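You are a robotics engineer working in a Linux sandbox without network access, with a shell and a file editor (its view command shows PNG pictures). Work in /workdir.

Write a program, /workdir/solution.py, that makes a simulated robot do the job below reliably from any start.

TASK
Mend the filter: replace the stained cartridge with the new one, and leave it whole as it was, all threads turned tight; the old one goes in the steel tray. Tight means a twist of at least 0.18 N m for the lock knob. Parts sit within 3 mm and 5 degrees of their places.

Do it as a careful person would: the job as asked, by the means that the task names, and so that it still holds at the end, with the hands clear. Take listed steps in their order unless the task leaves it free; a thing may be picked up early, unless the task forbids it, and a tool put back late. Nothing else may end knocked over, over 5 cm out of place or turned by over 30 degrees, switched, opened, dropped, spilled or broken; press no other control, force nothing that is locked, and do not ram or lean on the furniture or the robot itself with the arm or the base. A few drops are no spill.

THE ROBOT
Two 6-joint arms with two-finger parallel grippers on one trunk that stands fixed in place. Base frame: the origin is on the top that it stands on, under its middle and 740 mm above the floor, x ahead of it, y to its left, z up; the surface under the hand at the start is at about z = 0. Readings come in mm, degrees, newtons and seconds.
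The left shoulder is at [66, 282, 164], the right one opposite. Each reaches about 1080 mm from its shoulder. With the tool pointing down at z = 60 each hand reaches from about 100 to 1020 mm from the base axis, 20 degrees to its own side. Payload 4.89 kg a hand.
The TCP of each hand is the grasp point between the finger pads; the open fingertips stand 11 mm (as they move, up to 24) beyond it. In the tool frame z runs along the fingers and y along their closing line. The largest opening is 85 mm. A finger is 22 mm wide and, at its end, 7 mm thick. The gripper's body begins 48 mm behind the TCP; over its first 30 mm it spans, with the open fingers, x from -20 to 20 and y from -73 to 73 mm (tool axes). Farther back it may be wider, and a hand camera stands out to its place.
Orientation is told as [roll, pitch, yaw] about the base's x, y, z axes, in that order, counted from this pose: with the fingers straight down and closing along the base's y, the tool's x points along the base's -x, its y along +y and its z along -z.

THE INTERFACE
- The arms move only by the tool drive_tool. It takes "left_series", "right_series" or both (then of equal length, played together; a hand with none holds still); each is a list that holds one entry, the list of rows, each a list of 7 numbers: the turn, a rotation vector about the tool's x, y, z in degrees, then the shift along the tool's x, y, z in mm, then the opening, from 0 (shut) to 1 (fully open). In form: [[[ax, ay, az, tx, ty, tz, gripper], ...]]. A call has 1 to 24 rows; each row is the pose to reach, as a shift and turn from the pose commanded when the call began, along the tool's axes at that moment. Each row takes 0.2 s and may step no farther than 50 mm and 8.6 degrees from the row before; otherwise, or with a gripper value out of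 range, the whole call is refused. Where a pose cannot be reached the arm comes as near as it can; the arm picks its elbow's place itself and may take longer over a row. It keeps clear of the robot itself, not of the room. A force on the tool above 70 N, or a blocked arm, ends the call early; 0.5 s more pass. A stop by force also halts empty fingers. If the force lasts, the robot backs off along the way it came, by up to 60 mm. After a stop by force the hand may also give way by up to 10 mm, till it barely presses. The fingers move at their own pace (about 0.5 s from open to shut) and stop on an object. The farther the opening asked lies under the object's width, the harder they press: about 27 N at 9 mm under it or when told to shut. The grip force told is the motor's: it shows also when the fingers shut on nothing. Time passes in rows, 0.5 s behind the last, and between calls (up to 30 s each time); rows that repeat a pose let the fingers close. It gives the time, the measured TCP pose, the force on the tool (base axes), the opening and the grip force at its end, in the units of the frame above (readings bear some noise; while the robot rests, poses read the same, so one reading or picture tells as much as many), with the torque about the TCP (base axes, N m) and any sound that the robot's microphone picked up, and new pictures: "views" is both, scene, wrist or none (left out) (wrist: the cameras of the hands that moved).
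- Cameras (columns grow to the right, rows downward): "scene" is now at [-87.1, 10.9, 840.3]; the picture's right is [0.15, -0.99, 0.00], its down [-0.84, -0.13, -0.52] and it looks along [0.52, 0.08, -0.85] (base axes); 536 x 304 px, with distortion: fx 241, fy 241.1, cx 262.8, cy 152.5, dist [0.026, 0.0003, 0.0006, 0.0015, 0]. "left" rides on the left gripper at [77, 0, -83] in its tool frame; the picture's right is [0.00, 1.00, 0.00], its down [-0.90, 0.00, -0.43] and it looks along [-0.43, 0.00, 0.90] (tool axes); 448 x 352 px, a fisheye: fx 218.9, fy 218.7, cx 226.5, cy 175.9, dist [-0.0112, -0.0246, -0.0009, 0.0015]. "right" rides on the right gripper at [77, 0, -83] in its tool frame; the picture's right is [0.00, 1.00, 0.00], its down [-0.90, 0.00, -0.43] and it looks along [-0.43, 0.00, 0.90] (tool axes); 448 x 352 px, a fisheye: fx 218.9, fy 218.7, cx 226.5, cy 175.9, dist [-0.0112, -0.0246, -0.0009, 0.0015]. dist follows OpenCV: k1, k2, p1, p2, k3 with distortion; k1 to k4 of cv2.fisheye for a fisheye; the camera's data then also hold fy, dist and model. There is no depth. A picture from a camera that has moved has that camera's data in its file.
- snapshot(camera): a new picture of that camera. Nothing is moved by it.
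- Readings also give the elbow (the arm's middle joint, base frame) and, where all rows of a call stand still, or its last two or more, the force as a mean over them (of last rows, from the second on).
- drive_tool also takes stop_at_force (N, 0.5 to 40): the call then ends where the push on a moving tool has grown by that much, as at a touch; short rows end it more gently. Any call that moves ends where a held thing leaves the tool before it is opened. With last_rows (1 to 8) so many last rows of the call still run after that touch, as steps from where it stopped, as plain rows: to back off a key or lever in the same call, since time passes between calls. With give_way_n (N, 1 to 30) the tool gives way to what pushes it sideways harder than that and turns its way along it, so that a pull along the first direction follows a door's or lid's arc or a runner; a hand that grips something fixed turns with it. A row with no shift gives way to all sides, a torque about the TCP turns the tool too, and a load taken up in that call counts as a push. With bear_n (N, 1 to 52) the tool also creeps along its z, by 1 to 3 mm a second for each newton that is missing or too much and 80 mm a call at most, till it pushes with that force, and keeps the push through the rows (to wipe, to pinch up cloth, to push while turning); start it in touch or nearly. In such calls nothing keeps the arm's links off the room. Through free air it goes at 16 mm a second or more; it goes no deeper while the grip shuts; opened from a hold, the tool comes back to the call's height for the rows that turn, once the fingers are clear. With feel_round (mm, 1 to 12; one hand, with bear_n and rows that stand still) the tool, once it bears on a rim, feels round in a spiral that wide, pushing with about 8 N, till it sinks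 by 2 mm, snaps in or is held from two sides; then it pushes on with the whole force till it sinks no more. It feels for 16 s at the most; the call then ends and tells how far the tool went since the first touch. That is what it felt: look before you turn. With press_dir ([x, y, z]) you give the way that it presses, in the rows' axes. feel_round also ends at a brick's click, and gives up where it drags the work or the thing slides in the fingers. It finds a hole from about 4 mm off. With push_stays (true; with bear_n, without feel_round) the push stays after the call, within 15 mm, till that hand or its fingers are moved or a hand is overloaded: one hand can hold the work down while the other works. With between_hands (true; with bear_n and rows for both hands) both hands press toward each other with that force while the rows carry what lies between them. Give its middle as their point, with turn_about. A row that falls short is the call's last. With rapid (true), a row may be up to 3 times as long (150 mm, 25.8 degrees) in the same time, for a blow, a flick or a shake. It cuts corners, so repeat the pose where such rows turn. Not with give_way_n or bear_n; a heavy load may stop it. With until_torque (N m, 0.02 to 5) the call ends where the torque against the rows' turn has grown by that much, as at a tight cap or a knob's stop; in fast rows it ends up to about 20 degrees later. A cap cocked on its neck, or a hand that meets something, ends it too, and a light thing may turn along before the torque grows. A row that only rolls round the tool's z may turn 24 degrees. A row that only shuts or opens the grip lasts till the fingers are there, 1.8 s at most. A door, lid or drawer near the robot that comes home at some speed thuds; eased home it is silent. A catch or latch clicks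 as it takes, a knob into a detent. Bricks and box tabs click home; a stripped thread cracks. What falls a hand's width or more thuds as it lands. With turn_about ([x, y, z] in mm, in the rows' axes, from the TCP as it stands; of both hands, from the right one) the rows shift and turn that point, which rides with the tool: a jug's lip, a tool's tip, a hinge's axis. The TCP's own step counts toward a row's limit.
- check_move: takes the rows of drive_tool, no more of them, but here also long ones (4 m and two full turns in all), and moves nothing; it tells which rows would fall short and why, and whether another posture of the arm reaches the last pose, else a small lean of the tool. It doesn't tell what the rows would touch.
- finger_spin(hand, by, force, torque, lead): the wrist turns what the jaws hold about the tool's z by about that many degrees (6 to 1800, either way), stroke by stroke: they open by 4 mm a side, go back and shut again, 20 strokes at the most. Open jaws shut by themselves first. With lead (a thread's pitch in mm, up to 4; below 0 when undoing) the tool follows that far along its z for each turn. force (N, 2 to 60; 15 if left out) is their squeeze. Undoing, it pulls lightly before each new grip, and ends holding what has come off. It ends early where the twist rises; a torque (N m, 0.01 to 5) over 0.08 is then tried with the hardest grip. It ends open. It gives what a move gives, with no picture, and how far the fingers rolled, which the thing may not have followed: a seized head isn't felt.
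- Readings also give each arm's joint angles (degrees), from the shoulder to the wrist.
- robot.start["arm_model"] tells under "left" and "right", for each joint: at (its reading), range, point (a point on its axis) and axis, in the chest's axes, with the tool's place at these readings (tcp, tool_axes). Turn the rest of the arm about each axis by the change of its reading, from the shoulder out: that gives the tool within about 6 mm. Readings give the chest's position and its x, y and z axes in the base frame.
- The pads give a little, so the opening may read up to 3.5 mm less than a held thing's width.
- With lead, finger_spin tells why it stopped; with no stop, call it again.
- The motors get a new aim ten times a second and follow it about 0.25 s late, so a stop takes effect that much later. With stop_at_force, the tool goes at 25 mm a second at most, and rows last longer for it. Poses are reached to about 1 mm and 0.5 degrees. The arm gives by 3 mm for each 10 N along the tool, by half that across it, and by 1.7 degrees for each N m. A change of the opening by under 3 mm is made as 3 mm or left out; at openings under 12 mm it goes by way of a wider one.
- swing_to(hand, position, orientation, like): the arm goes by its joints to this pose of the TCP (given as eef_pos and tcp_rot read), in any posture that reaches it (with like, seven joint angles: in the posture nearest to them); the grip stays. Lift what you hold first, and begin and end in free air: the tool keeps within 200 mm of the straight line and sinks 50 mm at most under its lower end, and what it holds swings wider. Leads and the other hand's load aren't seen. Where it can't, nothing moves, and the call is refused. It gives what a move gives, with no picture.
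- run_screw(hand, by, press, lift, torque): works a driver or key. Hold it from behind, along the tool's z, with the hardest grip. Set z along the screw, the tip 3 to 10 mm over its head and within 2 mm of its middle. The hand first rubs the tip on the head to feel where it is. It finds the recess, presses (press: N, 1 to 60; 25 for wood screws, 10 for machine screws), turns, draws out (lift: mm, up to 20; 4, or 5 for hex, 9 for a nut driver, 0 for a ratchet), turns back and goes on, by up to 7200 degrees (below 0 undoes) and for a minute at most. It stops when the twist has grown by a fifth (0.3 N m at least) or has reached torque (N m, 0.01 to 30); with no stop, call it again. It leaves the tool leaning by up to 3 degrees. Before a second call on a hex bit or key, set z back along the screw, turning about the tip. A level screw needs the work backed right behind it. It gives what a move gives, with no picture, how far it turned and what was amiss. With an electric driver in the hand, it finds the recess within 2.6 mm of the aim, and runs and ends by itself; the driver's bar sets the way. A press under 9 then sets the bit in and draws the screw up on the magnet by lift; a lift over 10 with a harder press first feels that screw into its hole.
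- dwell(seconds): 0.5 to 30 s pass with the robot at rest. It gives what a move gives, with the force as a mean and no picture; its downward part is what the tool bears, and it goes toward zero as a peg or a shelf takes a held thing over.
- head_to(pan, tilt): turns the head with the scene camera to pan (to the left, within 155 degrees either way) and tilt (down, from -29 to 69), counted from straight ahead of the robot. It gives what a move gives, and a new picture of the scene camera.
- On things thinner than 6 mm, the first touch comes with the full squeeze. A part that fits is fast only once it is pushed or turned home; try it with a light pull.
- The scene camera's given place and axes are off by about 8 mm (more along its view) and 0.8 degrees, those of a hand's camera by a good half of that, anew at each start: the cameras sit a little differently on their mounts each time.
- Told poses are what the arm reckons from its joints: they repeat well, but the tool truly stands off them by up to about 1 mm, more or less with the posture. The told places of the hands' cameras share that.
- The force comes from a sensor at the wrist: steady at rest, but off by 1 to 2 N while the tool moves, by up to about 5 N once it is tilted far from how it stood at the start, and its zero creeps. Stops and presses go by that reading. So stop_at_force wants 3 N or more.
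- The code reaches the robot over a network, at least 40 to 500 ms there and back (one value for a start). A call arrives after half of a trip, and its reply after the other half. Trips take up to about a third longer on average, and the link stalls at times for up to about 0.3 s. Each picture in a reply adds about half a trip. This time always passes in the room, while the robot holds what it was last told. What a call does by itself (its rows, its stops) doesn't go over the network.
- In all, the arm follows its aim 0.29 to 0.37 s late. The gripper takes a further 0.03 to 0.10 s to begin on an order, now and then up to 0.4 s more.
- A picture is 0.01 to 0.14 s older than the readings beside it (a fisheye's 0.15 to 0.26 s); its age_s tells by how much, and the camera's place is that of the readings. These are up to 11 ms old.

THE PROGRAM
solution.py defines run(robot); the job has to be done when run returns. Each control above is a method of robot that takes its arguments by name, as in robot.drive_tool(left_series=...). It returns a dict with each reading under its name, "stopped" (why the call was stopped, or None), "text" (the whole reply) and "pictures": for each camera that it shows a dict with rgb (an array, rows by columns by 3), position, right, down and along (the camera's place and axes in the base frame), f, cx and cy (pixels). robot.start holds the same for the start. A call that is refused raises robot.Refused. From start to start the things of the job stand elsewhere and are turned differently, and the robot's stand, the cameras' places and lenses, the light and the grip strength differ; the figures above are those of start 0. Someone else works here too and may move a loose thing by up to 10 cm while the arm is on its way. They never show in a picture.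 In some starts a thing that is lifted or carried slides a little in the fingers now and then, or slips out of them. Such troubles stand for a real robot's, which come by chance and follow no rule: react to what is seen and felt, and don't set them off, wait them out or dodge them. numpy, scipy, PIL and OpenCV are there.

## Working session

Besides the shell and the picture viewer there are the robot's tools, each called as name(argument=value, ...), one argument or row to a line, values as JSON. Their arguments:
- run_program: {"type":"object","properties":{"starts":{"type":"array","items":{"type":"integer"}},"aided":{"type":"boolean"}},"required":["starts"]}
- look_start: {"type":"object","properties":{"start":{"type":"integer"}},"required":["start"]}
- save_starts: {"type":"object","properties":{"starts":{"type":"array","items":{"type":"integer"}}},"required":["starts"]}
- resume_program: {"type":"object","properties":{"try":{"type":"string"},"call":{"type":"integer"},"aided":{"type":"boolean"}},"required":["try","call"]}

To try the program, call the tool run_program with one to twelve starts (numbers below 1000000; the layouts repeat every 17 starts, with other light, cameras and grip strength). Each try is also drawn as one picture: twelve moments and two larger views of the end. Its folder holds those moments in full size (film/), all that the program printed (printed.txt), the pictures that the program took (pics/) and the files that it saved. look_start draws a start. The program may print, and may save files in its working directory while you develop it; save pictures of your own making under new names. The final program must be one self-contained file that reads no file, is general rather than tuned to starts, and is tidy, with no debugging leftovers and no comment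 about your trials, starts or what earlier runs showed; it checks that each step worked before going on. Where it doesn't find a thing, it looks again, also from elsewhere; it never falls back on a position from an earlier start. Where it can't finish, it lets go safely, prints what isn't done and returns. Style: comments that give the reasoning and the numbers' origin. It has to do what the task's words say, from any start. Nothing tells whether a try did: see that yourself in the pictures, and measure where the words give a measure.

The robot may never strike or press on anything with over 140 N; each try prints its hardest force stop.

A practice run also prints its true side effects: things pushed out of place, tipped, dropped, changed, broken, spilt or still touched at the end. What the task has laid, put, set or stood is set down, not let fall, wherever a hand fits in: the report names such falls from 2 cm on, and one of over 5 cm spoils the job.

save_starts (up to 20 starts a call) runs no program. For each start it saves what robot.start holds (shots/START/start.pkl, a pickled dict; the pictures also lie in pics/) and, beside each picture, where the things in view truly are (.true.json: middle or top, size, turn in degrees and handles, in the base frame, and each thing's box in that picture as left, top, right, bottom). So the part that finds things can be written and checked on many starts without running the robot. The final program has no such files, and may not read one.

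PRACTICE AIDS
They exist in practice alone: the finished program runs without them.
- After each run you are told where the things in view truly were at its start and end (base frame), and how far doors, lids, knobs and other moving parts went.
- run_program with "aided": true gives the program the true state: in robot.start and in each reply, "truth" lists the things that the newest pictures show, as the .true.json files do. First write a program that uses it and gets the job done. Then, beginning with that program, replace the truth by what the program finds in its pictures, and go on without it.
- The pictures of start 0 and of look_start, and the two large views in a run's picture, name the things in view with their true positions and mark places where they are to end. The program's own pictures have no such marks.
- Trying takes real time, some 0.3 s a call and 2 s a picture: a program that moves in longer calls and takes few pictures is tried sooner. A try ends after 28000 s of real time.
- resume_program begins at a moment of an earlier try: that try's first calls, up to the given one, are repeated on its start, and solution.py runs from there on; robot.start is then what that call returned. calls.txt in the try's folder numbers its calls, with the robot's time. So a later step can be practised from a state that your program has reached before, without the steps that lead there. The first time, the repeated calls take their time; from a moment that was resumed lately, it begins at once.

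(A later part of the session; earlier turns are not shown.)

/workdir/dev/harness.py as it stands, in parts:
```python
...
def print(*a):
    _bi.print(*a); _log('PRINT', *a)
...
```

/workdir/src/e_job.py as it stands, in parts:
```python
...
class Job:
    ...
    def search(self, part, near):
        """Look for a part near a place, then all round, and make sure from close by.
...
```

run_program(
  starts=[1,2,5,8,11,12,3,6,7,13],
  aided=true,
)

```text
start 1: the program ran to its end; ended at 619 s after 312 calls; force stops 0; side effects: none; picture: runs/026_start1/film.png
truly, at the start (base frame, mm): new cartridge middle [207.0, 19.0, 38.0], turned 9.0 degrees; filter housing middle [355.0, 70.0, 87.0], turned -90.0 degrees; lock knob middle [355.0, 70.0, 159.0], turned -90.0 degrees; stained cartridge middle [355.0, 70.0, 70.0], turned -90.0 degrees; filter scrap top [339.0, 294.0, 4.0], turned -83.0 degrees; leaflet middle [569.0, 208.0, 133.0], turned -93.0 degrees; steel tray middle [339.0, 294.0, 14.0], turned -83.0 degrees
truly, at the end (base frame, mm): new cartridge middle [355.0, 69.0, 70.0], turned -37.0 degrees; filter housing middle [355.0, 70.0, 87.0], turned -90.0 degrees; lock knob middle [355.0, 70.0, 159.0], turned -132.0 degrees; stained cartridge middle [334.0, 294.0, 42.0], turned -90.0 degrees; filter scrap top [339.0, 294.0, 4.0], turned -83.0 degrees; leaflet middle [569.0, 208.0, 133.0], turned -93.0 degrees; steel tray middle [339.0, 294.0, 14.0], turned -83.0 degrees; leaflet middle [614.0, -520.0, 133.0], turned -90.0 degrees; enamel dish middle [415.0, -305.0, 25.0], turned -90.0 degrees; press frame middle [395.0, -520.0, 62.0], turned -90.0 degrees; cucumber piece middle [306.0, -305.0, 21.0], turned -90.0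 degrees; cucumber piece middle [244.0, -305.0, 21.0], turned -90.0 degrees
  DROP stained c discard/take_off 0
Trying again: the stained cartridge slipped out of the fingers.
Done: the filter is whole and tight, with the new cartridge in it and the old one in the tray.

start 2: the program ran to its end; ended at 794 s after 340 calls; force stops 0; side effects: none; picture: runs/026_start2/film.png
truly, at the start (base frame, mm): new cartridge middle [379.0, -68.0, 38.0], turned -26.0 degrees; filter housing middle [355.0, 70.0, 87.0], turned -90.0 degrees; lock knob middle [355.0, 70.0, 159.0], turned -90.0 degrees; stained cartridge middle [355.0, 70.0, 70.0], turned -90.0 degrees; filter scrap top [409.0, 236.0, 4.0], turned -94.0 degrees; leaflet middle [596.0, 151.0, 133.0], turned -89.0 degrees; steel tray middle [409.0, 236.0, 14.0], turned -94.0 degrees; enamel dish middle [415.0, -305.0, 25.0], turned -90.0 degrees
truly, at the end (base frame, mm): new cartridge middle [399.0, -115.0, 38.0], turned -146.0 degrees; filter housing middle [205.0, 155.0, 63.0], turned -90.0 degrees; sealing collar middle [295.0, -150.0, 9.0], turned -90.0 degrees; lock knob middle [264.0, -50.0, 9.0], turned -106.0 degrees; stained cartridge middle [405.0, 238.0, 42.0], turned -90.0 degrees; filter scrap top [409.0, 236.0, 4.0], turned -94.0 degrees; cucumber piece middle [306.0, -305.0, 21.0], turned -90.0 degrees; enamel dish middle [415.0, -305.0, 25.0], turned -90.0 degrees; cucumber piece middle [244.0, -305.0, 21.0], turned -90.0 degrees; leaflet middle [614.0, -520.0, 133.0], turned -90.0 degrees; bamboo board middle [275.0, -305.0, 5.0], turned -90.0 degrees; press frame middle [395.0, -520.0, 62.0], turned -90.0 degrees; leaflet middle [596.0, 151.0, 133.0],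 turned -89.0 degrees
  DROP new cartr l/hold_over_rod/travel 2
Trying again: the new cartridge slipped out of the fingers.
  found new cartr [ 511. -247.   27.] [-0.5  0.8  0. ] TRUE [511.0, -246.0, 27.0] tilt 90
  found new cartr [ 406. -110.   27.] [0.8 0.6 0. ] TRUE [407.0, -109.0, 27.0] tilt 90
  found new cartr [372. -88.  27.] [-0.5  0.8  0. ] TRUE [372.0, -88.0, 27.0] tilt 90
  found new cartr [407. 428.  27.] [1. 0. 0.] TRUE [408.0, 429.0, 27.0] tilt 90
Stopped: the left arm didn't get to its aim (out of reach). Not done: put in the new cartridge; press on the sealing collar; put on the housing; screw the lock knob tight.

start 5: the program ran to its end; ended at 1298 s after 636 calls; force stops 0; side effects: none; picture: runs/026_start5/film.png
truly, at the start (base frame, mm): new cartridge middle [218.0, 384.0, 38.0], turned -166.0 degrees; filter housing middle [305.0, 520.0, 87.0], turned -90.0 degrees; lock knob middle [305.0, 520.0, 159.0], turned -90.0 degrees; stained cartridge middle [305.0, 520.0, 70.0], turned -90.0 degrees; filter scrap top [227.0, 688.0, 4.0], turned -106.0 degrees; leaflet middle [528.0, 583.0, 133.0], turned -81.0 degrees; leaflet middle [564.0, -70.0, 133.0], turned -90.0 degrees; enamel dish middle [365.0, 145.0, 25.0], turned -90.0 degrees; press frame middle [345.0, -70.0, 62.0], turned -90.0 degrees; cucumber piece middle [256.0, 145.0, 21.0], turned -90.0 degrees
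truly, at the end (base frame, mm): new cartridge middle [305.0, 520.0, 70.0], turned 179.0 degrees; filter housing middle [305.0, 520.0, 87.0], turned -90.0 degrees; lock knob middle [305.0, 520.0, 159.0], turned 21.0 degrees; stained cartridge middle [223.0, 691.0, 42.0], turned -90.0 degrees; filter scrap top [226.0, 688.0, 4.0], turned -106.0 degrees; leaflet middle [528.0, 583.0, 133.0], turned -81.0 degrees; steel tray middle [226.0, 688.0, 14.0], turned -106.0 degrees; leaflet middle [564.0, -70.0, 133.0], turned -90.0 degrees; enamel dish middle [365.0, 145.0, 25.0], turned -90.0 degrees; press frame middle [345.0, -70.0, 62.0], turned -90.0 degrees; cucumber piece middle [256.0, 145.0, 21.0], turned -90.0 degrees; cucumber piece middle [194.0, 145.0, 21.0], turned -90.0 degrees
  DROP lock knob l/hold_over_rod/travel 13
Trying again: the lock knob slipped out of the fingers.
  found lock knob [316. 690.   9.] None TRUE [316.0, 690.0, 9.0] tilt 180
Trying again: the fallen lock knob isn't between the fingers.
  found lock knob [317. 690.   9.] None TRUE [316.0, 690.0, 9.0] tilt 180
  found lock knob [353. 360.   9.] None TRUE [353.0, 360.0, 9.0] tilt 180
  found lock knob [317. 821.  16.] [1.  0.1 0. ] TRUE [318.0, 822.0, 16.0] tilt 90
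  found lock knob [352. 359.  16.] [ 0.9 -0.5  0. ] TRUE [355.0, 359.0, 16.0] tilt 90
  found lock knob [309. 824.   9.] None TRUE [309.0, 825.0, 9.0] tilt 0
Done: the filter is whole and tight, with the new cartridge in it and the old one in the tray.

start 8: the program ran to its end; ended at 778 s after 392 calls; force stops 0; side effects: none; picture: runs/026_start8/film.png
truly, at the start (base frame, mm): new cartridge middle [409.0, -83.0, 38.0], turned -59.0 degrees; filter housing middle [355.0, 70.0, 87.0], turned -90.0 degrees; lock knob middle [355.0, 70.0, 159.0], turned -90.0 degrees; stained cartridge middle [355.0, 70.0, 70.0], turned -90.0 degrees; filter scrap top [349.0, 300.0, 4.0], turned -120.0 degrees; leaflet middle [570.0, 103.0, 133.0], turned -92.0 degrees; steel tray middle [349.0, 300.0, 14.0], turned -120.0 degrees; cup peg middle [385.0, 600.0, 48.0], turned 90.0 degrees; enamel dish middle [415.0, -305.0, 25.0], turned -90.0 degrees; cup peg middle [320.0, 600.0, 48.0], turned 90.0 degrees
truly, at the end (base frame, mm): new cartridge middle [355.0, 70.0, 70.0], turned -57.0 degrees; filter housing middle [354.0, 70.0, 87.0], turned -90.0 degrees; lock knob middle [355.0, 70.0, 159.0], turned -134.0 degrees; stained cartridge middle [349.0, 301.0, 42.0], turned -90.0 degrees; filter scrap top [349.0, 300.0, 4.0], turned -120.0 degrees; leaflet middle [570.0, 103.0, 133.0], turned -92.0 degrees; steel tray middle [349.0, 300.0, 14.0], turned -120.0 degrees; leaflet middle [614.0, -520.0, 133.0], turned -90.0 degrees; enamel dish middle [415.0, -305.0, 25.0], turned -90.0 degrees; press frame middle [395.0, -520.0, 62.0], turned -90.0 degrees; cucumber piece middle [306.0, -305.0, 21.0], turned -90.0 degrees; cucumber piece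 middle [244.0, -305.0, 21.0], turned -90.0 degrees
  DROP new cartr l/hold_over_rod/travel 2
Trying again: the new cartridge slipped out of the fingers.
  found new cartr [393. -97.  38.] None TRUE [393.0, -97.0, 38.0] tilt 0
  DROP sealing c l/hold_over_rod/travel 1
Trying again: the sealing collar slipped out of the fingers.
  found sealing c [ 320. -119.    9.] None TRUE [320.0, -119.0, 9.0] tilt 0
Done: the filter is whole and tight, with the new cartridge in it and the old one in the tray.

start 11: the program ran to its end; ended at 1105 s after 462 calls; force stops 0; side effects: none; picture: runs/026_start11/film.png
truly, at the start (base frame, mm): new cartridge middle [260.0, -134.0, 38.0], turned 174.0 degrees; filter housing middle [355.0, 70.0, 87.0], turned -90.0 degrees; lock knob middle [355.0, 70.0, 159.0], turned -90.0 degrees; stained cartridge middle [355.0, 70.0, 70.0], turned -90.0 degrees; filter scrap top [348.0, 296.0, 4.0], turned -106.0 degrees; steel tray middle [348.0, 296.0, 14.0], turned -106.0 degrees; cup peg middle [385.0, 600.0, 48.0], turned 90.0 degrees; leaflet middle [604.0, 29.0, 133.0], turned -95.0 degrees; cup peg middle [320.0, 600.0, 48.0], turned 90.0 degrees
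truly, at the end (base frame, mm): new cartridge middle [356.0, 69.0, 70.0], turned 173.0 degrees; filter housing middle [252.0, 138.0, 38.0], turned -119.0 degrees; sealing collar middle [355.0, 70.0, 116.0], turned -125.0 degrees; lock knob middle [379.0, -100.0, 9.0], turned -136.0 degrees; stained cartridge middle [345.0, 297.0, 42.0], turned -90.0 degrees; filter scrap top [348.0, 296.0, 4.0], turned -106.0 degrees; leaflet middle [615.0, 25.0, 133.0], turned -92.0 degrees; enamel dish middle [415.0, -305.0, 25.0], turned -90.0 degrees; cucumber piece middle [306.0, -305.0, 21.0], turned -90.0 degrees; bamboo board middle [275.0, -305.0, 5.0], turned -90.0 degrees; leaflet middle [614.0, -520.0, 133.0], turned -90.0 degrees; cucumber piece middle [244.0, -305.0, 21.0], turned -90.0 degrees; press frame middle [395.0, -520.0, 62.0], turned -90.0 degrees; yoke bar middle [260.0, -520.0, 8.0], turned -90.0 degrees
  DROP sealing c l/hold_over_rod/travel 2
Trying again: the sealing collar slipped out of the fingers.
  found sealing c [280.   1.   9.] None TRUE [280.0, 2.0, 9.0] tilt 0
  DROP housing l/hold_over_rod/travel 6
Trying again: the housing slipped out of the fingers.
Stopped: the housing is nowhere in sight. Not done: put on the housing; screw the lock knob tight.

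start 12: the program ran to its end; ended at 532 s after 246 calls; force stops 0; side effects: none; picture: runs/026_start12/film.png
truly, at the start (base frame, mm): new cartridge middle [279.0, -79.0, 38.0], turned 43.0 degrees; filter housing middle [355.0, 70.0, 87.0], turned -90.0 degrees; lock knob middle [355.0, 70.0, 159.0], turned -90.0 degrees; stained cartridge middle [355.0, 70.0, 70.0], turned -90.0 degrees; filter scrap top [263.0, 280.0, 4.0], turned -75.0 degrees; leaflet middle [572.0, 24.0, 133.0], turned -99.0 degrees
truly, at the end (base frame, mm): 
  DROP new cartr stall/slide_down/lower 2
Trying again: the new cartridge slipped out of the fingers.
  DROP sealing c l/hold_over_rod/travel 5
Trying again: the sealing collar slipped out of the fingers.
  found sealing c [628. 396.   9.] None TRUE [628.0, 396.0, 9.0] tilt 180
Stopped: the left arm didn't get to its aim (stopped in row 5 (left hand): the arm was blocked (hand on something outside); the commanded pose is now the measured one). Not done: press on the sealing collar; put on the housing; screw the lock knob tight.
The hand isn't clear: row 1 steps farther than a row can; nothing moved.

start 3: the program ran to its end; ended at 629 s after 340 calls; force stops 0; side effects: none; picture: runs/026_start3/film.png
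truly, at the start (base frame, mm): new cartridge middle [309.0, 360.0, 38.0], turned 13.0 degrees; filter housing middle [355.0, 570.0, 87.0], turned -90.0 degrees; lock knob middle [355.0, 570.0, 159.0], turned -90.0 degrees; stained cartridge middle [355.0, 570.0, 70.0], turned -90.0 degrees; filter scrap top [227.0, 651.0, 4.0], turned -94.0 degrees; press frame middle [395.0, -20.0, 62.0], turned -90.0 degrees; leaflet middle [614.0, -20.0, 133.0], turned -90.0 degrees; leaflet middle [606.0, 493.0, 133.0], turned -91.0 degrees; enamel dish middle [415.0, 195.0, 25.0], turned -90.0 degrees; yoke bar middle [260.0, -20.0, 8.0], turned -90.0 degrees; cucumber piece middle [306.0, 195.0, 21.0], turned -90.0 degrees; cucumber piece middle [244.0, 195.0, 21.0], turned -90.0 degrees; bamboo board middle [275.0, 195.0, 5.0], turned -90.0 degrees; steel tray middle [227.0, 651.0, 14.0], turned -94.0 degrees
truly, at the end (base frame, mm): new cartridge middle [356.0, 570.0, 70.0], turned 22.0 degrees; filter housing middle [355.0, 570.0, 87.0], turned -91.0 degrees; lock knob middle [355.0, 570.0, 159.0], turned 166.0 degrees; stained cartridge middle [225.0, 654.0, 42.0], turned -90.0 degrees; filter scrap top [227.0, 651.0, 4.0], turned -94.0 degrees; steel tray middle [227.0, 651.0, 14.0], turned -94.0 degrees; leaflet middle [606.0, 493.0, 133.0], turned -91.0 degrees; press frame middle [395.0, -20.0, 62.0], turned -90.0 degrees; leaflet middle [614.0, -20.0, 133.0], turned -90.0 degrees; enamel dish middle [415.0, 195.0, 25.0], turned -90.0 degrees; yoke bar middle [260.0, -20.0, 8.0], turned -90.0 degrees; cucumber piece middle [306.0, 195.0, 21.0], turned -90.0 degrees; cucumber piece middle [244.0, 195.0, 21.0], turned -90.0 degrees; bamboo board middle [275.0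, 195.0, 5.0], turned -90.0 degrees
Trying again: the housing isn't standing where it was.
  found housing [400. 811.  63.] None TRUE [400.0, 811.0, 63.0] tilt 0
  DROP new cartr stall/slide_down/lower 1
Trying again: the new cartridge slipped out of the fingers.
Done: the filter is whole and tight, with the new cartridge in it and the old one in the tray.

start 6: the program ran to its end; ended at 695 s after 331 calls; force stops 0; side effects: none; picture: runs/026_start6/film.png
truly, at the start (base frame, mm): new cartridge middle [427.0, -35.0, 38.0], turned 107.0 degrees; filter housing middle [355.0, 70.0, 87.0], turned -90.0 degrees; lock knob middle [355.0, 70.0, 159.0], turned -90.0 degrees; stained cartridge middle [355.0, 70.0, 70.0], turned -90.0 degrees; filter scrap top [278.0, 292.0, 4.0], turned -83.0 degrees; leaflet middle [603.0, 120.0, 133.0], turned -89.0 degrees
truly, at the end (base frame, mm): new cartridge middle [355.0, 70.0, 70.0], turned -163.0 degrees; filter housing middle [355.0, 70.0, 87.0], turned -90.0 degrees; lock knob middle [355.0, 70.0, 159.0], turned -133.0 degrees; stained cartridge middle [277.0, 295.0, 42.0], turned -90.0 degrees; filter scrap top [278.0, 292.0, 4.0], turned -83.0 degrees; leaflet middle [603.0, 120.0, 133.0], turned -89.0 degrees; steel tray middle [278.0, 292.0, 14.0], turned -83.0 degrees; leaflet middle [614.0, -520.0, 133.0], turned -90.0 degrees; enamel dish middle [415.0, -305.0, 25.0], turned -90.0 degrees; press frame middle [395.0, -520.0, 62.0], turned -90.0 degrees; cucumber piece middle [306.0, -305.0, 21.0], turned -90.0 degrees; cucumber piece middle [244.0, -305.0, 21.0], turned -90.0 degrees
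Done: the filter is whole and tight, with the new cartridge in it and the old one in the tray.

start 7: the program ran to its end; ended at 666 s after 364 calls; force stops 0; side effects: none; picture: runs/026_start7/film.png
truly, at the start (base frame, mm): new cartridge middle [299.0, 299.0, 38.0], turned -179.0 degrees; filter housing middle [305.0, 470.0, 87.0], turned -90.0 degrees; sealing collar middle [305.0, 470.0, 116.0], turned -90.0 degrees; lock knob middle [305.0, 470.0, 159.0], turned -90.0 degrees; stained cartridge middle [305.0, 470.0, 70.0], turned -90.0 degrees; filter scrap top [250.0, 659.0, 4.0], turned -92.0 degrees; chopstick cup middle [180.0, 1070.0, 40.0], turned -90.0 degrees; cup peg middle [270.0, 1075.0, 48.0], turned 90.0 degrees; cup peg middle [335.0, 1075.0, 48.0], turned 90.0 degrees; cup peg middle [270.0, 1000.0, 48.0], turned 90.0 degrees; enamel dish middle [365.0, 95.0, 25.0], turned -90.0 degrees; cup divider middle [150.0, 985.0, 47.0], turned -90.0 degrees; scourer dish middle [80.0, 1075.0, 14.0], turned 90.0 degrees; leaflet middle [564.0, -120.0, 133.0], turned -90.0 degrees; cup peg middle [335.0, 1000.0, 48.0], turned 90.0 degrees; cucumber piece middle [256.0, 95.0, 21.0], turned -90.0 degrees
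truly, at the end (base frame, mm): new cartridge middle [305.0, 470.0, 70.0], turned -179.0 degrees; filter housing middle [305.0, 470.0, 87.0], turned -101.0 degrees; lock knob middle [305.0, 470.0, 159.0], turned -179.0 degrees; stained cartridge middle [244.0, 661.0, 42.0], turned -92.0 degrees; filter scrap top [250.0, 659.0, 4.0], turned -92.0 degrees; leaflet middle [512.0, 425.0, 133.0], turned -88.0 degrees; steel tray middle [250.0, 659.0, 14.0], turned -92.0 degrees; leaflet middle [564.0, -120.0, 133.0], turned -90.0 degrees; press frame middle [345.0, -120.0, 62.0], turned -90.0 degrees; enamel dish middle [365.0, 95.0, 25.0], turned -90.0 degrees; cucumber piece middle [256.0, 95.0, 21.0], turned -90.0 degrees; yoke bar middle [210.0, -120.0, 8.0], turned -90.0 degrees; cucumber piece middle [194.0, 95.0, 21.0], turned -90.0 degrees; bamboo board middle [225.0, 95.0, 5.0], turned -90.0 degrees
Trying again: the housing slipped out of the fingers.
  found housing [115. 804.  63.] None TRUE [115.0, 804.0, 63.0] tilt 0
  DROP stained c discard/take_off 2
Trying again: the stained cartridge slipped out of the fingers.
  DROP housing stall/slide_down/lower 0
Trying again: the housing slipped out of the fingers.
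Done: the filter is whole and tight, with the new cartridge in it and the old one in the tray.

start 13: the program ran to its end; ended at 1903 s after 909 calls; force stops 0; side effects: none; picture: runs/026_start13/film.png
truly, at the start (base frame, mm): new cartridge middle [220.0, 316.0, 38.0], turned 166.0 degrees; filter housing middle [305.0, 470.0, 87.0], turned -90.0 degrees; sealing collar middle [305.0, 470.0, 116.0], turned -90.0 degrees; lock knob middle [305.0, 470.0, 159.0], turned -90.0 degrees; stained cartridge middle [305.0, 470.0, 70.0], turned -90.0 degrees; filter scrap top [263.0, 671.0, 4.0], turned -55.0 degrees; chopstick cup middle [180.0, 1070.0, 40.0], turned -90.0 degrees; cup peg middle [270.0, 1075.0, 48.0], turned 90.0 degrees; cup peg middle [335.0, 1075.0, 48.0], turned 90.0 degrees; cup peg middle [270.0, 1000.0, 48.0], turned 90.0 degrees; cup divider middle [150.0, 985.0, 47.0], turned -90.0 degrees; scourer dish middle [80.0, 1075.0, 14.0], turned 90.0 degrees; cup peg middle [335.0, 1000.0, 48.0], turned 90.0 degrees; enamel dish middle [365.0, 95.0, 25.0], turned -90.0 degrees; cucumber piece middle [256.0, 95.0, 21.0], turned -90.0 degrees; leaflet middle [564.0, -120.0, 133.0], turned -90.0 degrees
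truly, at the end (base frame, mm): new cartridge middle [306.0, 470.0, 70.0], turned -138.0 degrees; filter housing middle [304.0, 470.0, 87.0], turned -90.0 degrees; lock knob middle [305.0, 470.0, 159.0], turned -111.0 degrees; stained cartridge middle [257.0, 670.0, 42.0], turned -84.0 degrees; filter scrap top [263.0, 671.0, 4.0], turned -55.0 degrees; leaflet middle [528.0, 611.0, 133.0], turned -82.0 degrees; steel tray middle [263.0, 671.0, 14.0], turned -55.0 degrees; leaflet middle [564.0, -120.0, 133.0], turned -90.0 degrees; press frame middle [345.0, -120.0, 62.0], turned -90.0 degrees; enamel dish middle [365.0, 95.0, 25.0], turned -90.0 degrees; cucumber piece middle [256.0, 95.0, 21.0], turned -90.0 degrees; yoke bar middle [210.0, -120.0, 8.0], turned -90.0 degrees; cucumber piece middle [194.0, 95.0, 21.0], turned -90.0 degrees; bamboo board middle [225.0, 95.0, 5.0], turned -90.0 degrees
Trying again: the new cartridge slipped out of the fingers.
  found new cartr [174. 366.  27.] [-1.   0.2  0. ] TRUE [180.0, 363.0, 26.0] tilt 90
  found new cartr [123. 800.  27.] [-0.8  0.6  0. ] TRUE [124.0, 801.0, 26.0] tilt 90
  found new cartr [128. 796.  27.] [1. 0. 0.] TRUE [129.0, 797.0, 26.0] tilt 90
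  found new cartr [133. 797.  38.] None TRUE [133.0, 799.0, 38.0] tilt 180
  DROP lock knob l/hold_over_rod/travel 0
Trying again: the lock knob slipped out of the fingers.
  found lock knob [437. 255.  16.] [0.7 0.7 0. ] TRUE [446.0, 258.0, 9.0] tilt 180
  found lock knob [137. 770.   9.] None TRUE [137.0, 771.0, 9.0] tilt 180
  found lock knob [123. 757.  16.] [0.9 0.5 0. ] TRUE [127.0, 760.0, 16.0] tilt 90
  found lock knob [166. 792.   9.] None TRUE [166.0, 793.0, 9.0] tilt 180
  found lock knob [166. 786.  16.] [ 0.8 -0.5  0. ] TRUE [168.0, 787.0, 16.0] tilt 90
  found lock knob [130. 766.  16.] [0.5 0.9 0. ] TRUE [131.0, 767.0, 16.0] tilt 90
  found lock knob [129. 765.  16.] [0.9 0.5 0. ] TRUE [129.0, 767.0, 16.0] tilt 90
  found lock knob [162. 793.   9.] None TRUE [163.0, 794.0, 9.0] tilt 0
Done: the filter is whole and tight, with the new cartridge in it and the old one in the tray.
```

```bash
cd /workdir && awk '/^DROP/{p=1} p' runs/026_start2/log.txt | grep -E "turn_over|move_out|## search|PRINT Stop" | grep -v "can_reach every" | sed -e 's/recover\/stand_up\///; s/ t=[0-9.]*//; s/ M=[^ ]*//' | cut -c1-190 | tail -60; tail -8 runs/026_start2/log.txt | cut -c1-250
```

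```text
 220 move_out/lay_down/put p=[404.6, -110.8, 53.7] r=[-0.1, -0.1, 33.2] F=[-0.3, -0.5, 0.0] w=52.0   HELD new [1.4, 1.8, -5.7] tilt 90
 221 move_out/lay_down/put/touch/lower p=[404.4, -110.2, 41.9] r=[-0.1, -0.1, 33.2] F=[0.1, -0.6, 0.2] w=52.0   HELD new [1.6, 1.2, -5.9] tilt 90
 222 move_out/lay_down/put/touch/lower p=[404.8, -110.4, 31.9] r=[-0.1, -0.1, 33.2] F=[0.5, -0.4, 1.4] w=52.0 TOUCH  HELD new [2.2, 1.4, -5.9] tilt 90
 223 move_out/lay_down/put/open p=[404.8, -110.4, 31.9] r=[-0.1, -0.1, 33.2] F=[0.1, -0.5, 1.2] w=70.3   
 224 move_out/lay_down/put p=[403.6, -110.2, 74.1] r=[-0.2, -0.1, 33.2] F=[0.1, -0.8, 0.2] w=70.3   
 225 move_out/lay_down p=[403.4, -109.8, 239.8] r=[-0.2, -0.1, 33.2] F=[-0.1, -0.6, 0.2] w=70.3   
   ## search [new cartridge [ 403.4 -109.8  239.8]] TRUE [407.0, -109.0, 27.0] tilt 90 [[ 406.36 -109.99   27.  ] [0.83 0.55 0.  ]]
 242 move_out/grip_fallen/come_to/travel p=[406.6, -109.8, 240.2] r=[0.1, 0.0, 93.0] F=[-0.5, -0.7, 0.0] w=85.2   
 243 move_out/grip_fallen/come_to/travel p=[406.7, -109.9, 239.9] r=[0.1, 0.0, 33.3] F=[-0.1, -0.8, 0.0] w=85.2   
 244 move_out/grip_fallen/come_to/lower p=[406.5, -110.1, 67.8] r=[0.1, 0.0, 33.4] F=[-0.4, -0.8, 0.7] w=85.2   
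 245 move_out/grip_fallen p=[406.5, -109.9, 31.4] r=[0.1, 0.0, 33.4] F=[-0.3, -1.0, 0.9] w=85.2   
 246 move_out/grip_fallen/grip p=[406.4, -110.0, 31.6] r=[0.1, 0.0, 33.4] F=[-0.7, -0.6, 0.6] w=52.0   
 247 move_out/grip_fallen/lift p=[405.6, -109.9, 269.1] r=[0.1, 0.0, 33.4] F=[-0.3, -0.7, -0.6] w=52.0   HELD new [0.4, 0.9, -5.1] tilt 90
 248 move_out/lay_down/choose/can_reach left hand would fall short: row 13, 14, 15, 16 (row 13: joint 6 at its end (1 is at the shoulder); short by 11
 249 move_out/lay_down/choose/can_reach left hand would fall short: row 10, 11 (row 10: joint 3 at its end (1 is at the shoulder); short by 12.0 mm an
 252 move_out/lay_down/put/travel p=[368.9, -90.4, 268.4] r=[-0.1, -0.1, -57.2] F=[0.5, -0.7, -0.1] w=52.0   HELD new [0.1, 0.4, -5.4] tilt 90
 253 move_out/lay_down/put/lower p=[369.3, -90.2, 53.8] r=[-0.1, -0.1, -57.1] F=[0.2, -1.1, -0.1] w=52.0   HELD new [-0.3, 0.2, -4.8] tilt 90
 254 move_out/lay_down/put p=[369.3, -90.2, 53.6] r=[-0.1, -0.1, -57.1] F=[0.1, -1.0, 0.0] w=52.0   HELD new [-0.3, 0.2, -5.6] tilt 90
 255 move_out/lay_down/put/touch/lower p=[369.2, -90.2, 41.6] r=[-0.1, -0.1, -57.1] F=[-0.2, -0.5, 0.2] w=52.0   HELD new [-0.2, 0.2, -5.6] tilt 90
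 256 move_out/lay_down/put/touch/lower p=[369.3, -90.1, 31.6] r=[-0.1, 0.0, -57.1] F=[0.1, -1.1, 1.3] w=52.0 TOUCH  HELD new [-0.3, 0.1, -5.6] tilt 90
 257 move_out/lay_down/put/open p=[369.2, -90.1, 31.5] r=[-0.1, 0.0, -57.1] F=[0.1, -1.0, 0.7] w=70.3   
 258 move_out/lay_down/put p=[369.1, -90.3, 73.7] r=[-0.1, 0.0, -57.1] F=[-0.1, -0.9, -0.2] w=70.3   
 259 move_out/lay_down p=[368.7, -90.6, 240.7] r=[0.0, -0.1, -57.1] F=[-0.2, -0.9, 0.1] w=70.3   
   ## search [new cartridge [368.7 -90.6 240.7]] TRUE [372.0, -88.0, 27.0] tilt 90 [[372.32 -88.26  27.  ] [-0.53  0.85  0.  ]]
 278 move_out/grip_fallen/come_to/travel p=[375.0, -84.8, 240.2] r=[0.0, 0.0, -86.9] F=[-0.1, -0.7, 0.0] w=85.2   
 279 move_out/grip_fallen/come_to/travel p=[372.2, -88.8, 239.9] r=[0.1, 0.0, 32.3] F=[0.0, -0.7, 0.4] w=85.2   
 280 move_out/grip_fallen/come_to/lower p=[372.1, -88.2, 64.0] r=[0.1, 0.0, 32.1] F=[0.0, -0.7, 0.9] w=85.2   
 281 move_out/grip_fallen p=[371.9, -88.2, 27.9] r=[0.1, 0.0, 32.1] F=[-0.4, -0.8, 0.7] w=85.2   
 282 move_out/grip_fallen/grip p=[372.1, -88.1, 28.1] r=[0.0, -0.1, 32.2] F=[-0.3, -0.3, 0.5] w=75.1   
 283 move_out/grip_fallen/lift p=[371.8, -88.3, 269.3] r=[0.0, 0.0, 32.2] F=[0.5, -0.4, -0.9] w=75.1   HELD new [0.2, 0.3, -2.3] tilt 90
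 285 move_out/lay_down/choose/can_reach left hand would fall short: row 10, 11 (row 10: joint 3 at its end (1 is at the shoulder); short by 15.0 mm an
 288 move_out/lay_down/choose/can_reach left hand would fall short: row 9, 10, 11, 12, 13, 14, 15 (row 9: joint 3 at its end (1 is at the shoulder); s
 291 move_out/lay_down/put/travel p=[408.0, 389.9, 268.9] r=[-0.2, -0.2, -82.3] F=[-0.2, -0.6, -0.4] w=75.1   HELD new [0.0, 0.1, -1.9] tilt 90
 292 move_out/lay_down/put/travel p=[409.2, 409.9, 269.2] r=[-0.2, -0.2, -86.9] F=[-0.1, -1.1, -0.6] w=75.1   HELD new [-0.2, 0.1, -2.2] tilt 90
 293 move_out/lay_down/put/lower p=[409.3, 409.6, 53.4] r=[-0.2, -0.2, -86.9] F=[0.0, -0.8, 0.2] w=75.1   HELD new [-0.3, 0.4, -1.4] tilt 90
 294 move_out/lay_down/put p=[409.3, 409.6, 53.5] r=[-0.2, -0.2, -86.9] F=[-0.1, -1.0, 0.1] w=75.1   HELD new [-0.3, 0.4, -1.5] tilt 90
 295 move_out/lay_down/put/touch/lower p=[409.4, 409.7, 41.5] r=[-0.2, -0.2, -86.9] F=[-0.1, -0.8, 0.2] w=75.1   HELD new [-0.4, 0.3, -1.5] tilt 90
 296 move_out/lay_down/put/touch/lower p=[409.4, 409.6, 28.3] r=[-0.1, -0.2, -86.9] F=[-0.2, -0.9, 1.2] w=75.1 TOUCH  HELD new [-0.4, 0.4, -1.3] tilt 90
 297 move_out/lay_down/put/open p=[409.4, 409.6, 28.2] r=[-0.1, -0.2, -86.9] F=[-0.2, -0.7, 0.7] w=85.2   
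 298 move_out/lay_down/put p=[409.0, 409.3, 73.5] r=[-0.1, -0.2, -86.9] F=[0.1, -0.4, -0.1] w=85.2   
 299 move_out/lay_down p=[409.2, 409.2, 239.8] r=[0.0, -0.1, -86.9] F=[-0.3, -0.6, 0.1] w=85.2   
   ## search [new cartridge [409.2 409.2 239.8]] TRUE [408.0, 429.0, 27.0] tilt 90 [[407.12 428.2   27.  ] [1.   0.02 0.  ]]
 318 turn_over/grip_fallen/come_to/travel p=[406.7, 428.4, 240.0] r=[-0.1, 0.1, -86.7] F=[-0.1, -0.6, -0.4] w=85.2   
 319 turn_over/grip_fallen/come_to/travel p=[493.7, 429.6, 239.9] r=[0.0, 38.0, 0.8] F=[1.1, 1.2, -0.9] w=76.3   
 320 turn_over/grip_fallen/come_to/lower p=[493.9, 430.0, 36.2] r=[-0.1, 38.0, 0.7] F=[1.1, 1.3, -0.2] w=76.3   
 321 turn_over/grip_fallen p=[424.2, 428.5, 36.0] r=[-0.1, 38.0, 0.7] F=[1.4, 1.0, -0.4] w=76.3   
 322 turn_over/grip_fallen/grip p=[424.3, 428.3, 36.0] r=[-0.1, 38.0, 0.7] F=[1.4, 0.9, -0.2] w=52.8   
 323 turn_over/grip_fallen/lift p=[424.1, 428.4, 44.1] r=[-0.1, 38.0, 0.7] F=[1.1, 1.6, -2.0] w=52.8   HELD new [-17.1, -0.4, -10.1] tilt 90
 324 turn_over/grip_fallen/lift p=[493.5, 429.5, 43.6] r=[-0.1, 38.0, 0.7] F=[0.7, 0.7, -1.6] w=52.8   HELD new [-16.5, -0.5, -9.6] tilt 90
 325 turn_over/grip_fallen/lift p=[493.5, 429.3, 245.6] r=[-0.1, 38.0, 0.7] F=[1.0, 1.0, -2.0] w=52.8   HELD new [-17.5, -0.3, -9.6] tilt 90
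 328 turn_over/lay_down/put/travel p=[372.6, -34.8, 244.7] r=[0.0, -22.9, 26.4] F=[-1.4, -0.6, -0.3] w=52.8   HELD new [0.4, 0.8, -18.7] tilt 29
 329 turn_over/lay_down/put/travel p=[341.9, -150.6, 244.9] r=[-0.2, -38.1, 33.0] F=[-2.1, 0.3, -0.9] w=52.8   HELD new [5.1, 3.6, -18.9] tilt 14
 330 turn_over/lay_down/put/lower p=[342.3, -150.6, 79.3] r=[-0.2, -38.1, 33.0] F=[-2.8, -0.5, -0.2] w=52.8   HELD new [4.7, 3.6, -18.3] tilt 14
 331 turn_over/lay_down/put p=[400.7, -111.9, 79.0] r=[-0.2, -38.1, 33.1] F=[-2.7, -0.3, -1.1] w=52.8   HELD new [5.3, 2.9, -18.0] tilt 14
 332 turn_over/lay_down/put/touch/lower p=[400.7, -112.3, 66.8] r=[-0.1, -38.1, 33.0] F=[-2.8, -0.2, -0.6] w=52.8   HELD new [5.3, 3.3, -18.8] tilt 14
 333 turn_over/lay_down/put/touch/lower p=[401.1, -112.3, 61.0] r=[-0.2, -38.1, 33.0] F=[-3.2, -0.5, 0.7] w=52.8 TOUCH  HELD new [4.9, 3.3, -18.0] tilt 14
 334 turn_over/lay_down/put/open p=[401.1, -112.3, 60.9] r=[-0.2, -38.1, 33.0] F=[-3.3, -0.3, 0.2] w=70.0   
 335 turn_over/lay_down/put p=[340.5, -151.3, 63.4] r=[-0.2, -38.2, 33.0] F=[-2.8, -0.5, 0.0] w=70.0   
 336 turn_over/lay_down p=[340.6, -150.4, 240.6] r=[-0.3, -38.0, 33.0] F=[-2.6, -0.2, -0.4] w=70.0   
PRINT Stopped: the left arm didn't get to its aim (out of reach). Not done: put in the new cartridge; press on the sealing collar; put on the housing; screw the lock knob tight.
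 333 recover/stand_up/turn_over/lay_down/put/touch/lower t=785.7 p=[401.1, -112.3, 61.0] r=[-0.2, -38.1, 33.0] F=[-3.2, -0.5, 0.7] M=-0.06 w=52.8 TOUCH  HELD new [4.9, 3.3, -18.0] tilt 14
 334 recover/stand_up/turn_over/lay_down/put/open t=787.0 p=[401.1, -112.3, 60.9] r=[-0.2, -38.1, 33.0] F=[-3.3, -0.3, 0.2] M=-0.07 w=70.0   
 335 recover/stand_up/turn_over/lay_down/put t=788.6 p=[340.5, -151.3, 63.4] r=[-0.2, -38.2, 33.0] F=[-2.8, -0.5, 0.0] M=-0.04 w=70.0   
 336 recover/stand_up/turn_over/lay_down t=790.3 p=[340.6, -150.4, 240.6] r=[-0.3, -38.0, 33.0] F=[-2.6, -0.2, -0.4] M=-0.05 w=70.0   
 337 recover/stand_up/_search/search/look_from/travel t=791.6 p=[341.4, -151.1, 293.9] r=[-0.2, -38.0, 33.0] F=[-3.0, -0.4, -0.4] M=-0.06 w=70.0   
PRINT Stopped: the left arm didn't get to its aim (out of reach). Not done: put in the new cartridge; press on the sealing collar; put on the housing; screw the lock knob tight.
 338 let_go/open t=792.9 p=[341.5, -151.1, 293.8] r=[-0.2, -38.1, 33.0] F=[-3.0, -0.3, -0.3] M=-0.06 w=85.2   
 339 let_go t=794.1 p=[341.5, -151.1, 293.8] r=[-0.2, -38.1, 33.0] F=[-3.0, -0.6, -0.2] M=-0.04 w=85.2   
```

```bash
cd /workdir && awk '/^DROP housing/{p=1} p' runs/026_start11/log.txt | grep -E "find_lying|TOUCH|PIC.*search " | cut -c1-170; awk '/^DROP housing/{p=1} p' runs/026_start11/log.txt | grep -E "F=\[" | python -c "
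import sys,re
for l in sys.stdin:
    f=eval(re.search(r'F=(\[.*?\])',l)[1])
    if max(map(abs,f))>2: print(l[:200].rstrip())"; tail -12 runs/026_start12/log.txt | cut -c1-220
```

```text
   PIC 39_ecover-stand_up-_search-search new:[356, 69, 70] filter:[252, 138, 38]/tilt90 sealing:[355, 70, 116] lock:[379, -100, 9] stained:[345, 297, 42] steel:[348, 296,
   # find_lying [[] housing <227>] -> [0.76 [162.95 166.09  39.  ] [1. 0. 0.]]
   # find_lying [[] housing <25>] -> [0.42 [178.64 179.39  39.  ] [ 0.93 -0.36  0.  ]]
   PIC 46_ecover-stand_up-_search-search new:[356, 69, 70] filter:[252, 138, 38]/tilt90 sealing:[355, 70, 116] lock:[379, -100, 9] stained:[345, 297, 42] steel:[348, 296,
   # find_lying [[] housing <507>] -> [0.54 [247.69  90.35  39.  ] [0.88 0.47 0.  ]]
   PIC 49_ecover-stand_up-_search-search new:[356, 69, 70] filter:[252, 138, 38]/tilt90 sealing:[355, 70, 116] lock:[379, -100, 9] stained:[345, 297, 42]
   # find_lying [[] housing <273>] -> [0.51 [253.08 218.22  39.  ] [-0.76 -0.65  0.  ]]
   PIC 50_ecover-stand_up-_search-search new:[356, 69, 70] filter:[252, 138, 38]/tilt90 sealing:[355, 70, 116] lock:[379, -100, 9] stained:[345, 297, 42]
 326 recover/stand_up/_search/search/close_views/lower t=749.2 p=[552.3, -143.1, 206.9] r=[-0.1, 0.0, 93.1] F=[0.0, 0.3, -0.8] M=0.01 w=85.1 TOUCH  
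 331 recover/stand_up/_search/search/close_views/lower t=760.9 p=[552.5, -143.4, 197.8] r=[0.0, -0.1, -86.9] F=[0.0, -0.2, -0.7] M=-0.01 w=85.1 TOUCH  
   # find_lying [[] housing <265>] -> [0.46 [ 578.38 -358.71   39.  ] [0.28 0.96 0.  ]]
   PIC 54_ecover-stand_up-_search-search new:[356, 69, 70] filter:[252, 138, 38]/tilt90 sealing:[355, 70, 116] lock:[379, -100, 9] stained:[345, 297, 42]
   # find_lying [[] housing <290>] -> [0.59 [272.7  136.45  39.  ] [ 0.84 -0.54  0.  ]]
   PIC 58_ecover-stand_up-_search-search new:[356, 69, 70] filter:[252, 138, 38]/tilt90 sealing:[355, 70, 116] lock:[379, -100, 9] stained:[345, 297, 42] steel:[348, 296,
   # find_lying [[] housing <211>] -> [0.67 [256.96 139.95  39.  ] [-0.9   0.43  0.  ]]
   PIC 62_ecover-stand_up-_search-search new:[356, 69, 70] filter:[252, 138, 38]/tilt90 sealing:[355, 70, 116] lock:[379, -100, 9] stained:[345, 297, 42] steel:[348, 296,
   # find_lying [[] housing <340>] -> [0.63 [253.4  137.52  39.  ] [-0.87  0.49  0.  ]]
   PIC 65_ecover-stand_up-_search-search new:[356, 69, 70] filter:[252, 138, 38]/tilt90 sealing:[355, 70, 116] lock:[379, -100, 9] stained:[345, 297, 42] steel:[348, 296,
   # find_lying [[] housing <379>] -> [0.68 [156.76 444.37  39.  ] [0.66 0.75 0.  ]]
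   PIC 69_ecover-stand_up-_search-search new:[356, 69, 70] filter:[252, 138, 38]/tilt90 sealing:[355, 70, 116] lock:[379, -100, 9] stained:[345, 297, 42] steel:[348, 296,
   # find_lying [[] housing <327>] -> [0.75 [168.62 175.06  39.  ] [ 0.95 -0.32  0.  ]]
   # find_lying [[] housing <25>] -> [0.40 [180.29 180.87  39.  ] [ 0.93 -0.38  0.  ]]
   PIC 72_ecover-stand_up-_search-search new:[356, 69, 70] filter:[252, 138, 38]/tilt90 sealing:[355, 70, 116] lock:[379, -100, 9] stained:[345, 297, 42]
   # find_lying [[] housing <333>] -> [0.80 [165.95 170.47  39.  ] [ 0.99 -0.13  0.  ]]
   # find_lying [[] housing <25>] -> [0.41 [179.33 179.89  39.  ] [ 0.93 -0.37  0.  ]]
   PIC 78_ecover-stand_up-_search-search new:[356, 69, 70] filter:[252, 138, 38]/tilt90 sealing:[355, 70, 116] lock:[379, -100, 9] stained:[345, 297, 42]
 452 recover/stand_up/_search/search/close_views/lower t=1081.0 p=[560.6, -147.1, 203.1] r=[0.1, -0.2, 92.9] F=[0.4, 0.4, -0.5] M=0.03 w=85.1 TOUCH  
 457 recover/stand_up/_search/search/close_views/lower t=1093.2 p=[560.2, -146.7, 190.5] r=[0.3, -0.2, -87.1] F=[0.7, 0.2, -0.8] M=0.02 w=85.1 TOUCH  
   # find_lying [[] housing <273>] -> [0.77 [ 164.39 -411.25   39.  ] [0.93 0.36 0.  ]]
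 236 recover/stand_up/on_its_head/plan/choose/can_reach every row is in reach
   # plan [sealing collar [628.25 395.82   0.  ] 0] -> Pose([628.25 395.82  29.18],-0,0,52)
 237 recover/stand_up/on_its_head/travel t=509.8 p=[620.9, 391.2, 239.7] r=[0.0, -0.2, -89.9] F=[-0.5, -0.6, -0.1] M=-0.07 w=85.0   
 238 recover/stand_up/on_its_head/travel t=513.1 p=[628.1, 396.0, 239.7] r=[-0.1, -0.2, 0.1] F=[-0.3, -0.9, -0.2] M=-0.02 w=34.3   
 239 recover/stand_up/on_its_head/touch/lower t=521.8 p=[628.4, 396.2, 44.9] r=[-0.1, -0.2, 0.1] F=[-0.6, -0.5, 1.3] M=-0.03 w=34.3   
 240 recover/stand_up/on_its_head/touch/lower t=523.9 p=[628.5, 396.2, 41.0] r=[0.0, -0.2, 0.1] F=[-0.8, -0.6, 1.2] M=-0.03 w=34.3 TOUCH  
 241 recover/stand_up/on_its_head t=525.8 p=[628.3, 396.2, 239.9] r=[0.0, 0.0, 0.1] F=[-1.0, -0.3, 0.0] M=-0.05 w=34.3   
   ## on_its_head [sealing collar] TRUE [628.0, 396.0, 9.0] tilt 180 True
 242 recover/stand_up/turn_over/choose/can_reach every row is in reach
 243 recover/stand_up/turn_over/grip_fallen/come_to/travel t=531.4 p=[654.6, 393.4, 245.3] r=[-0.2, 24.7, 0.1] F=[0.3, -0.9, -2.0] M=-0.1 w=52.3 stopped in row 5 (left hand): the arm was blocked (hand on something outsid
PRINT Stopped: the left arm didn't get to its aim (stopped in row 5 (left hand): the arm was blocked (hand on something outside); the commanded pose is now the measured one). Not done: press on the sealing collar; put on
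PRINT The hand isn't clear: row 1 steps farther than a row can; nothing moved.
```

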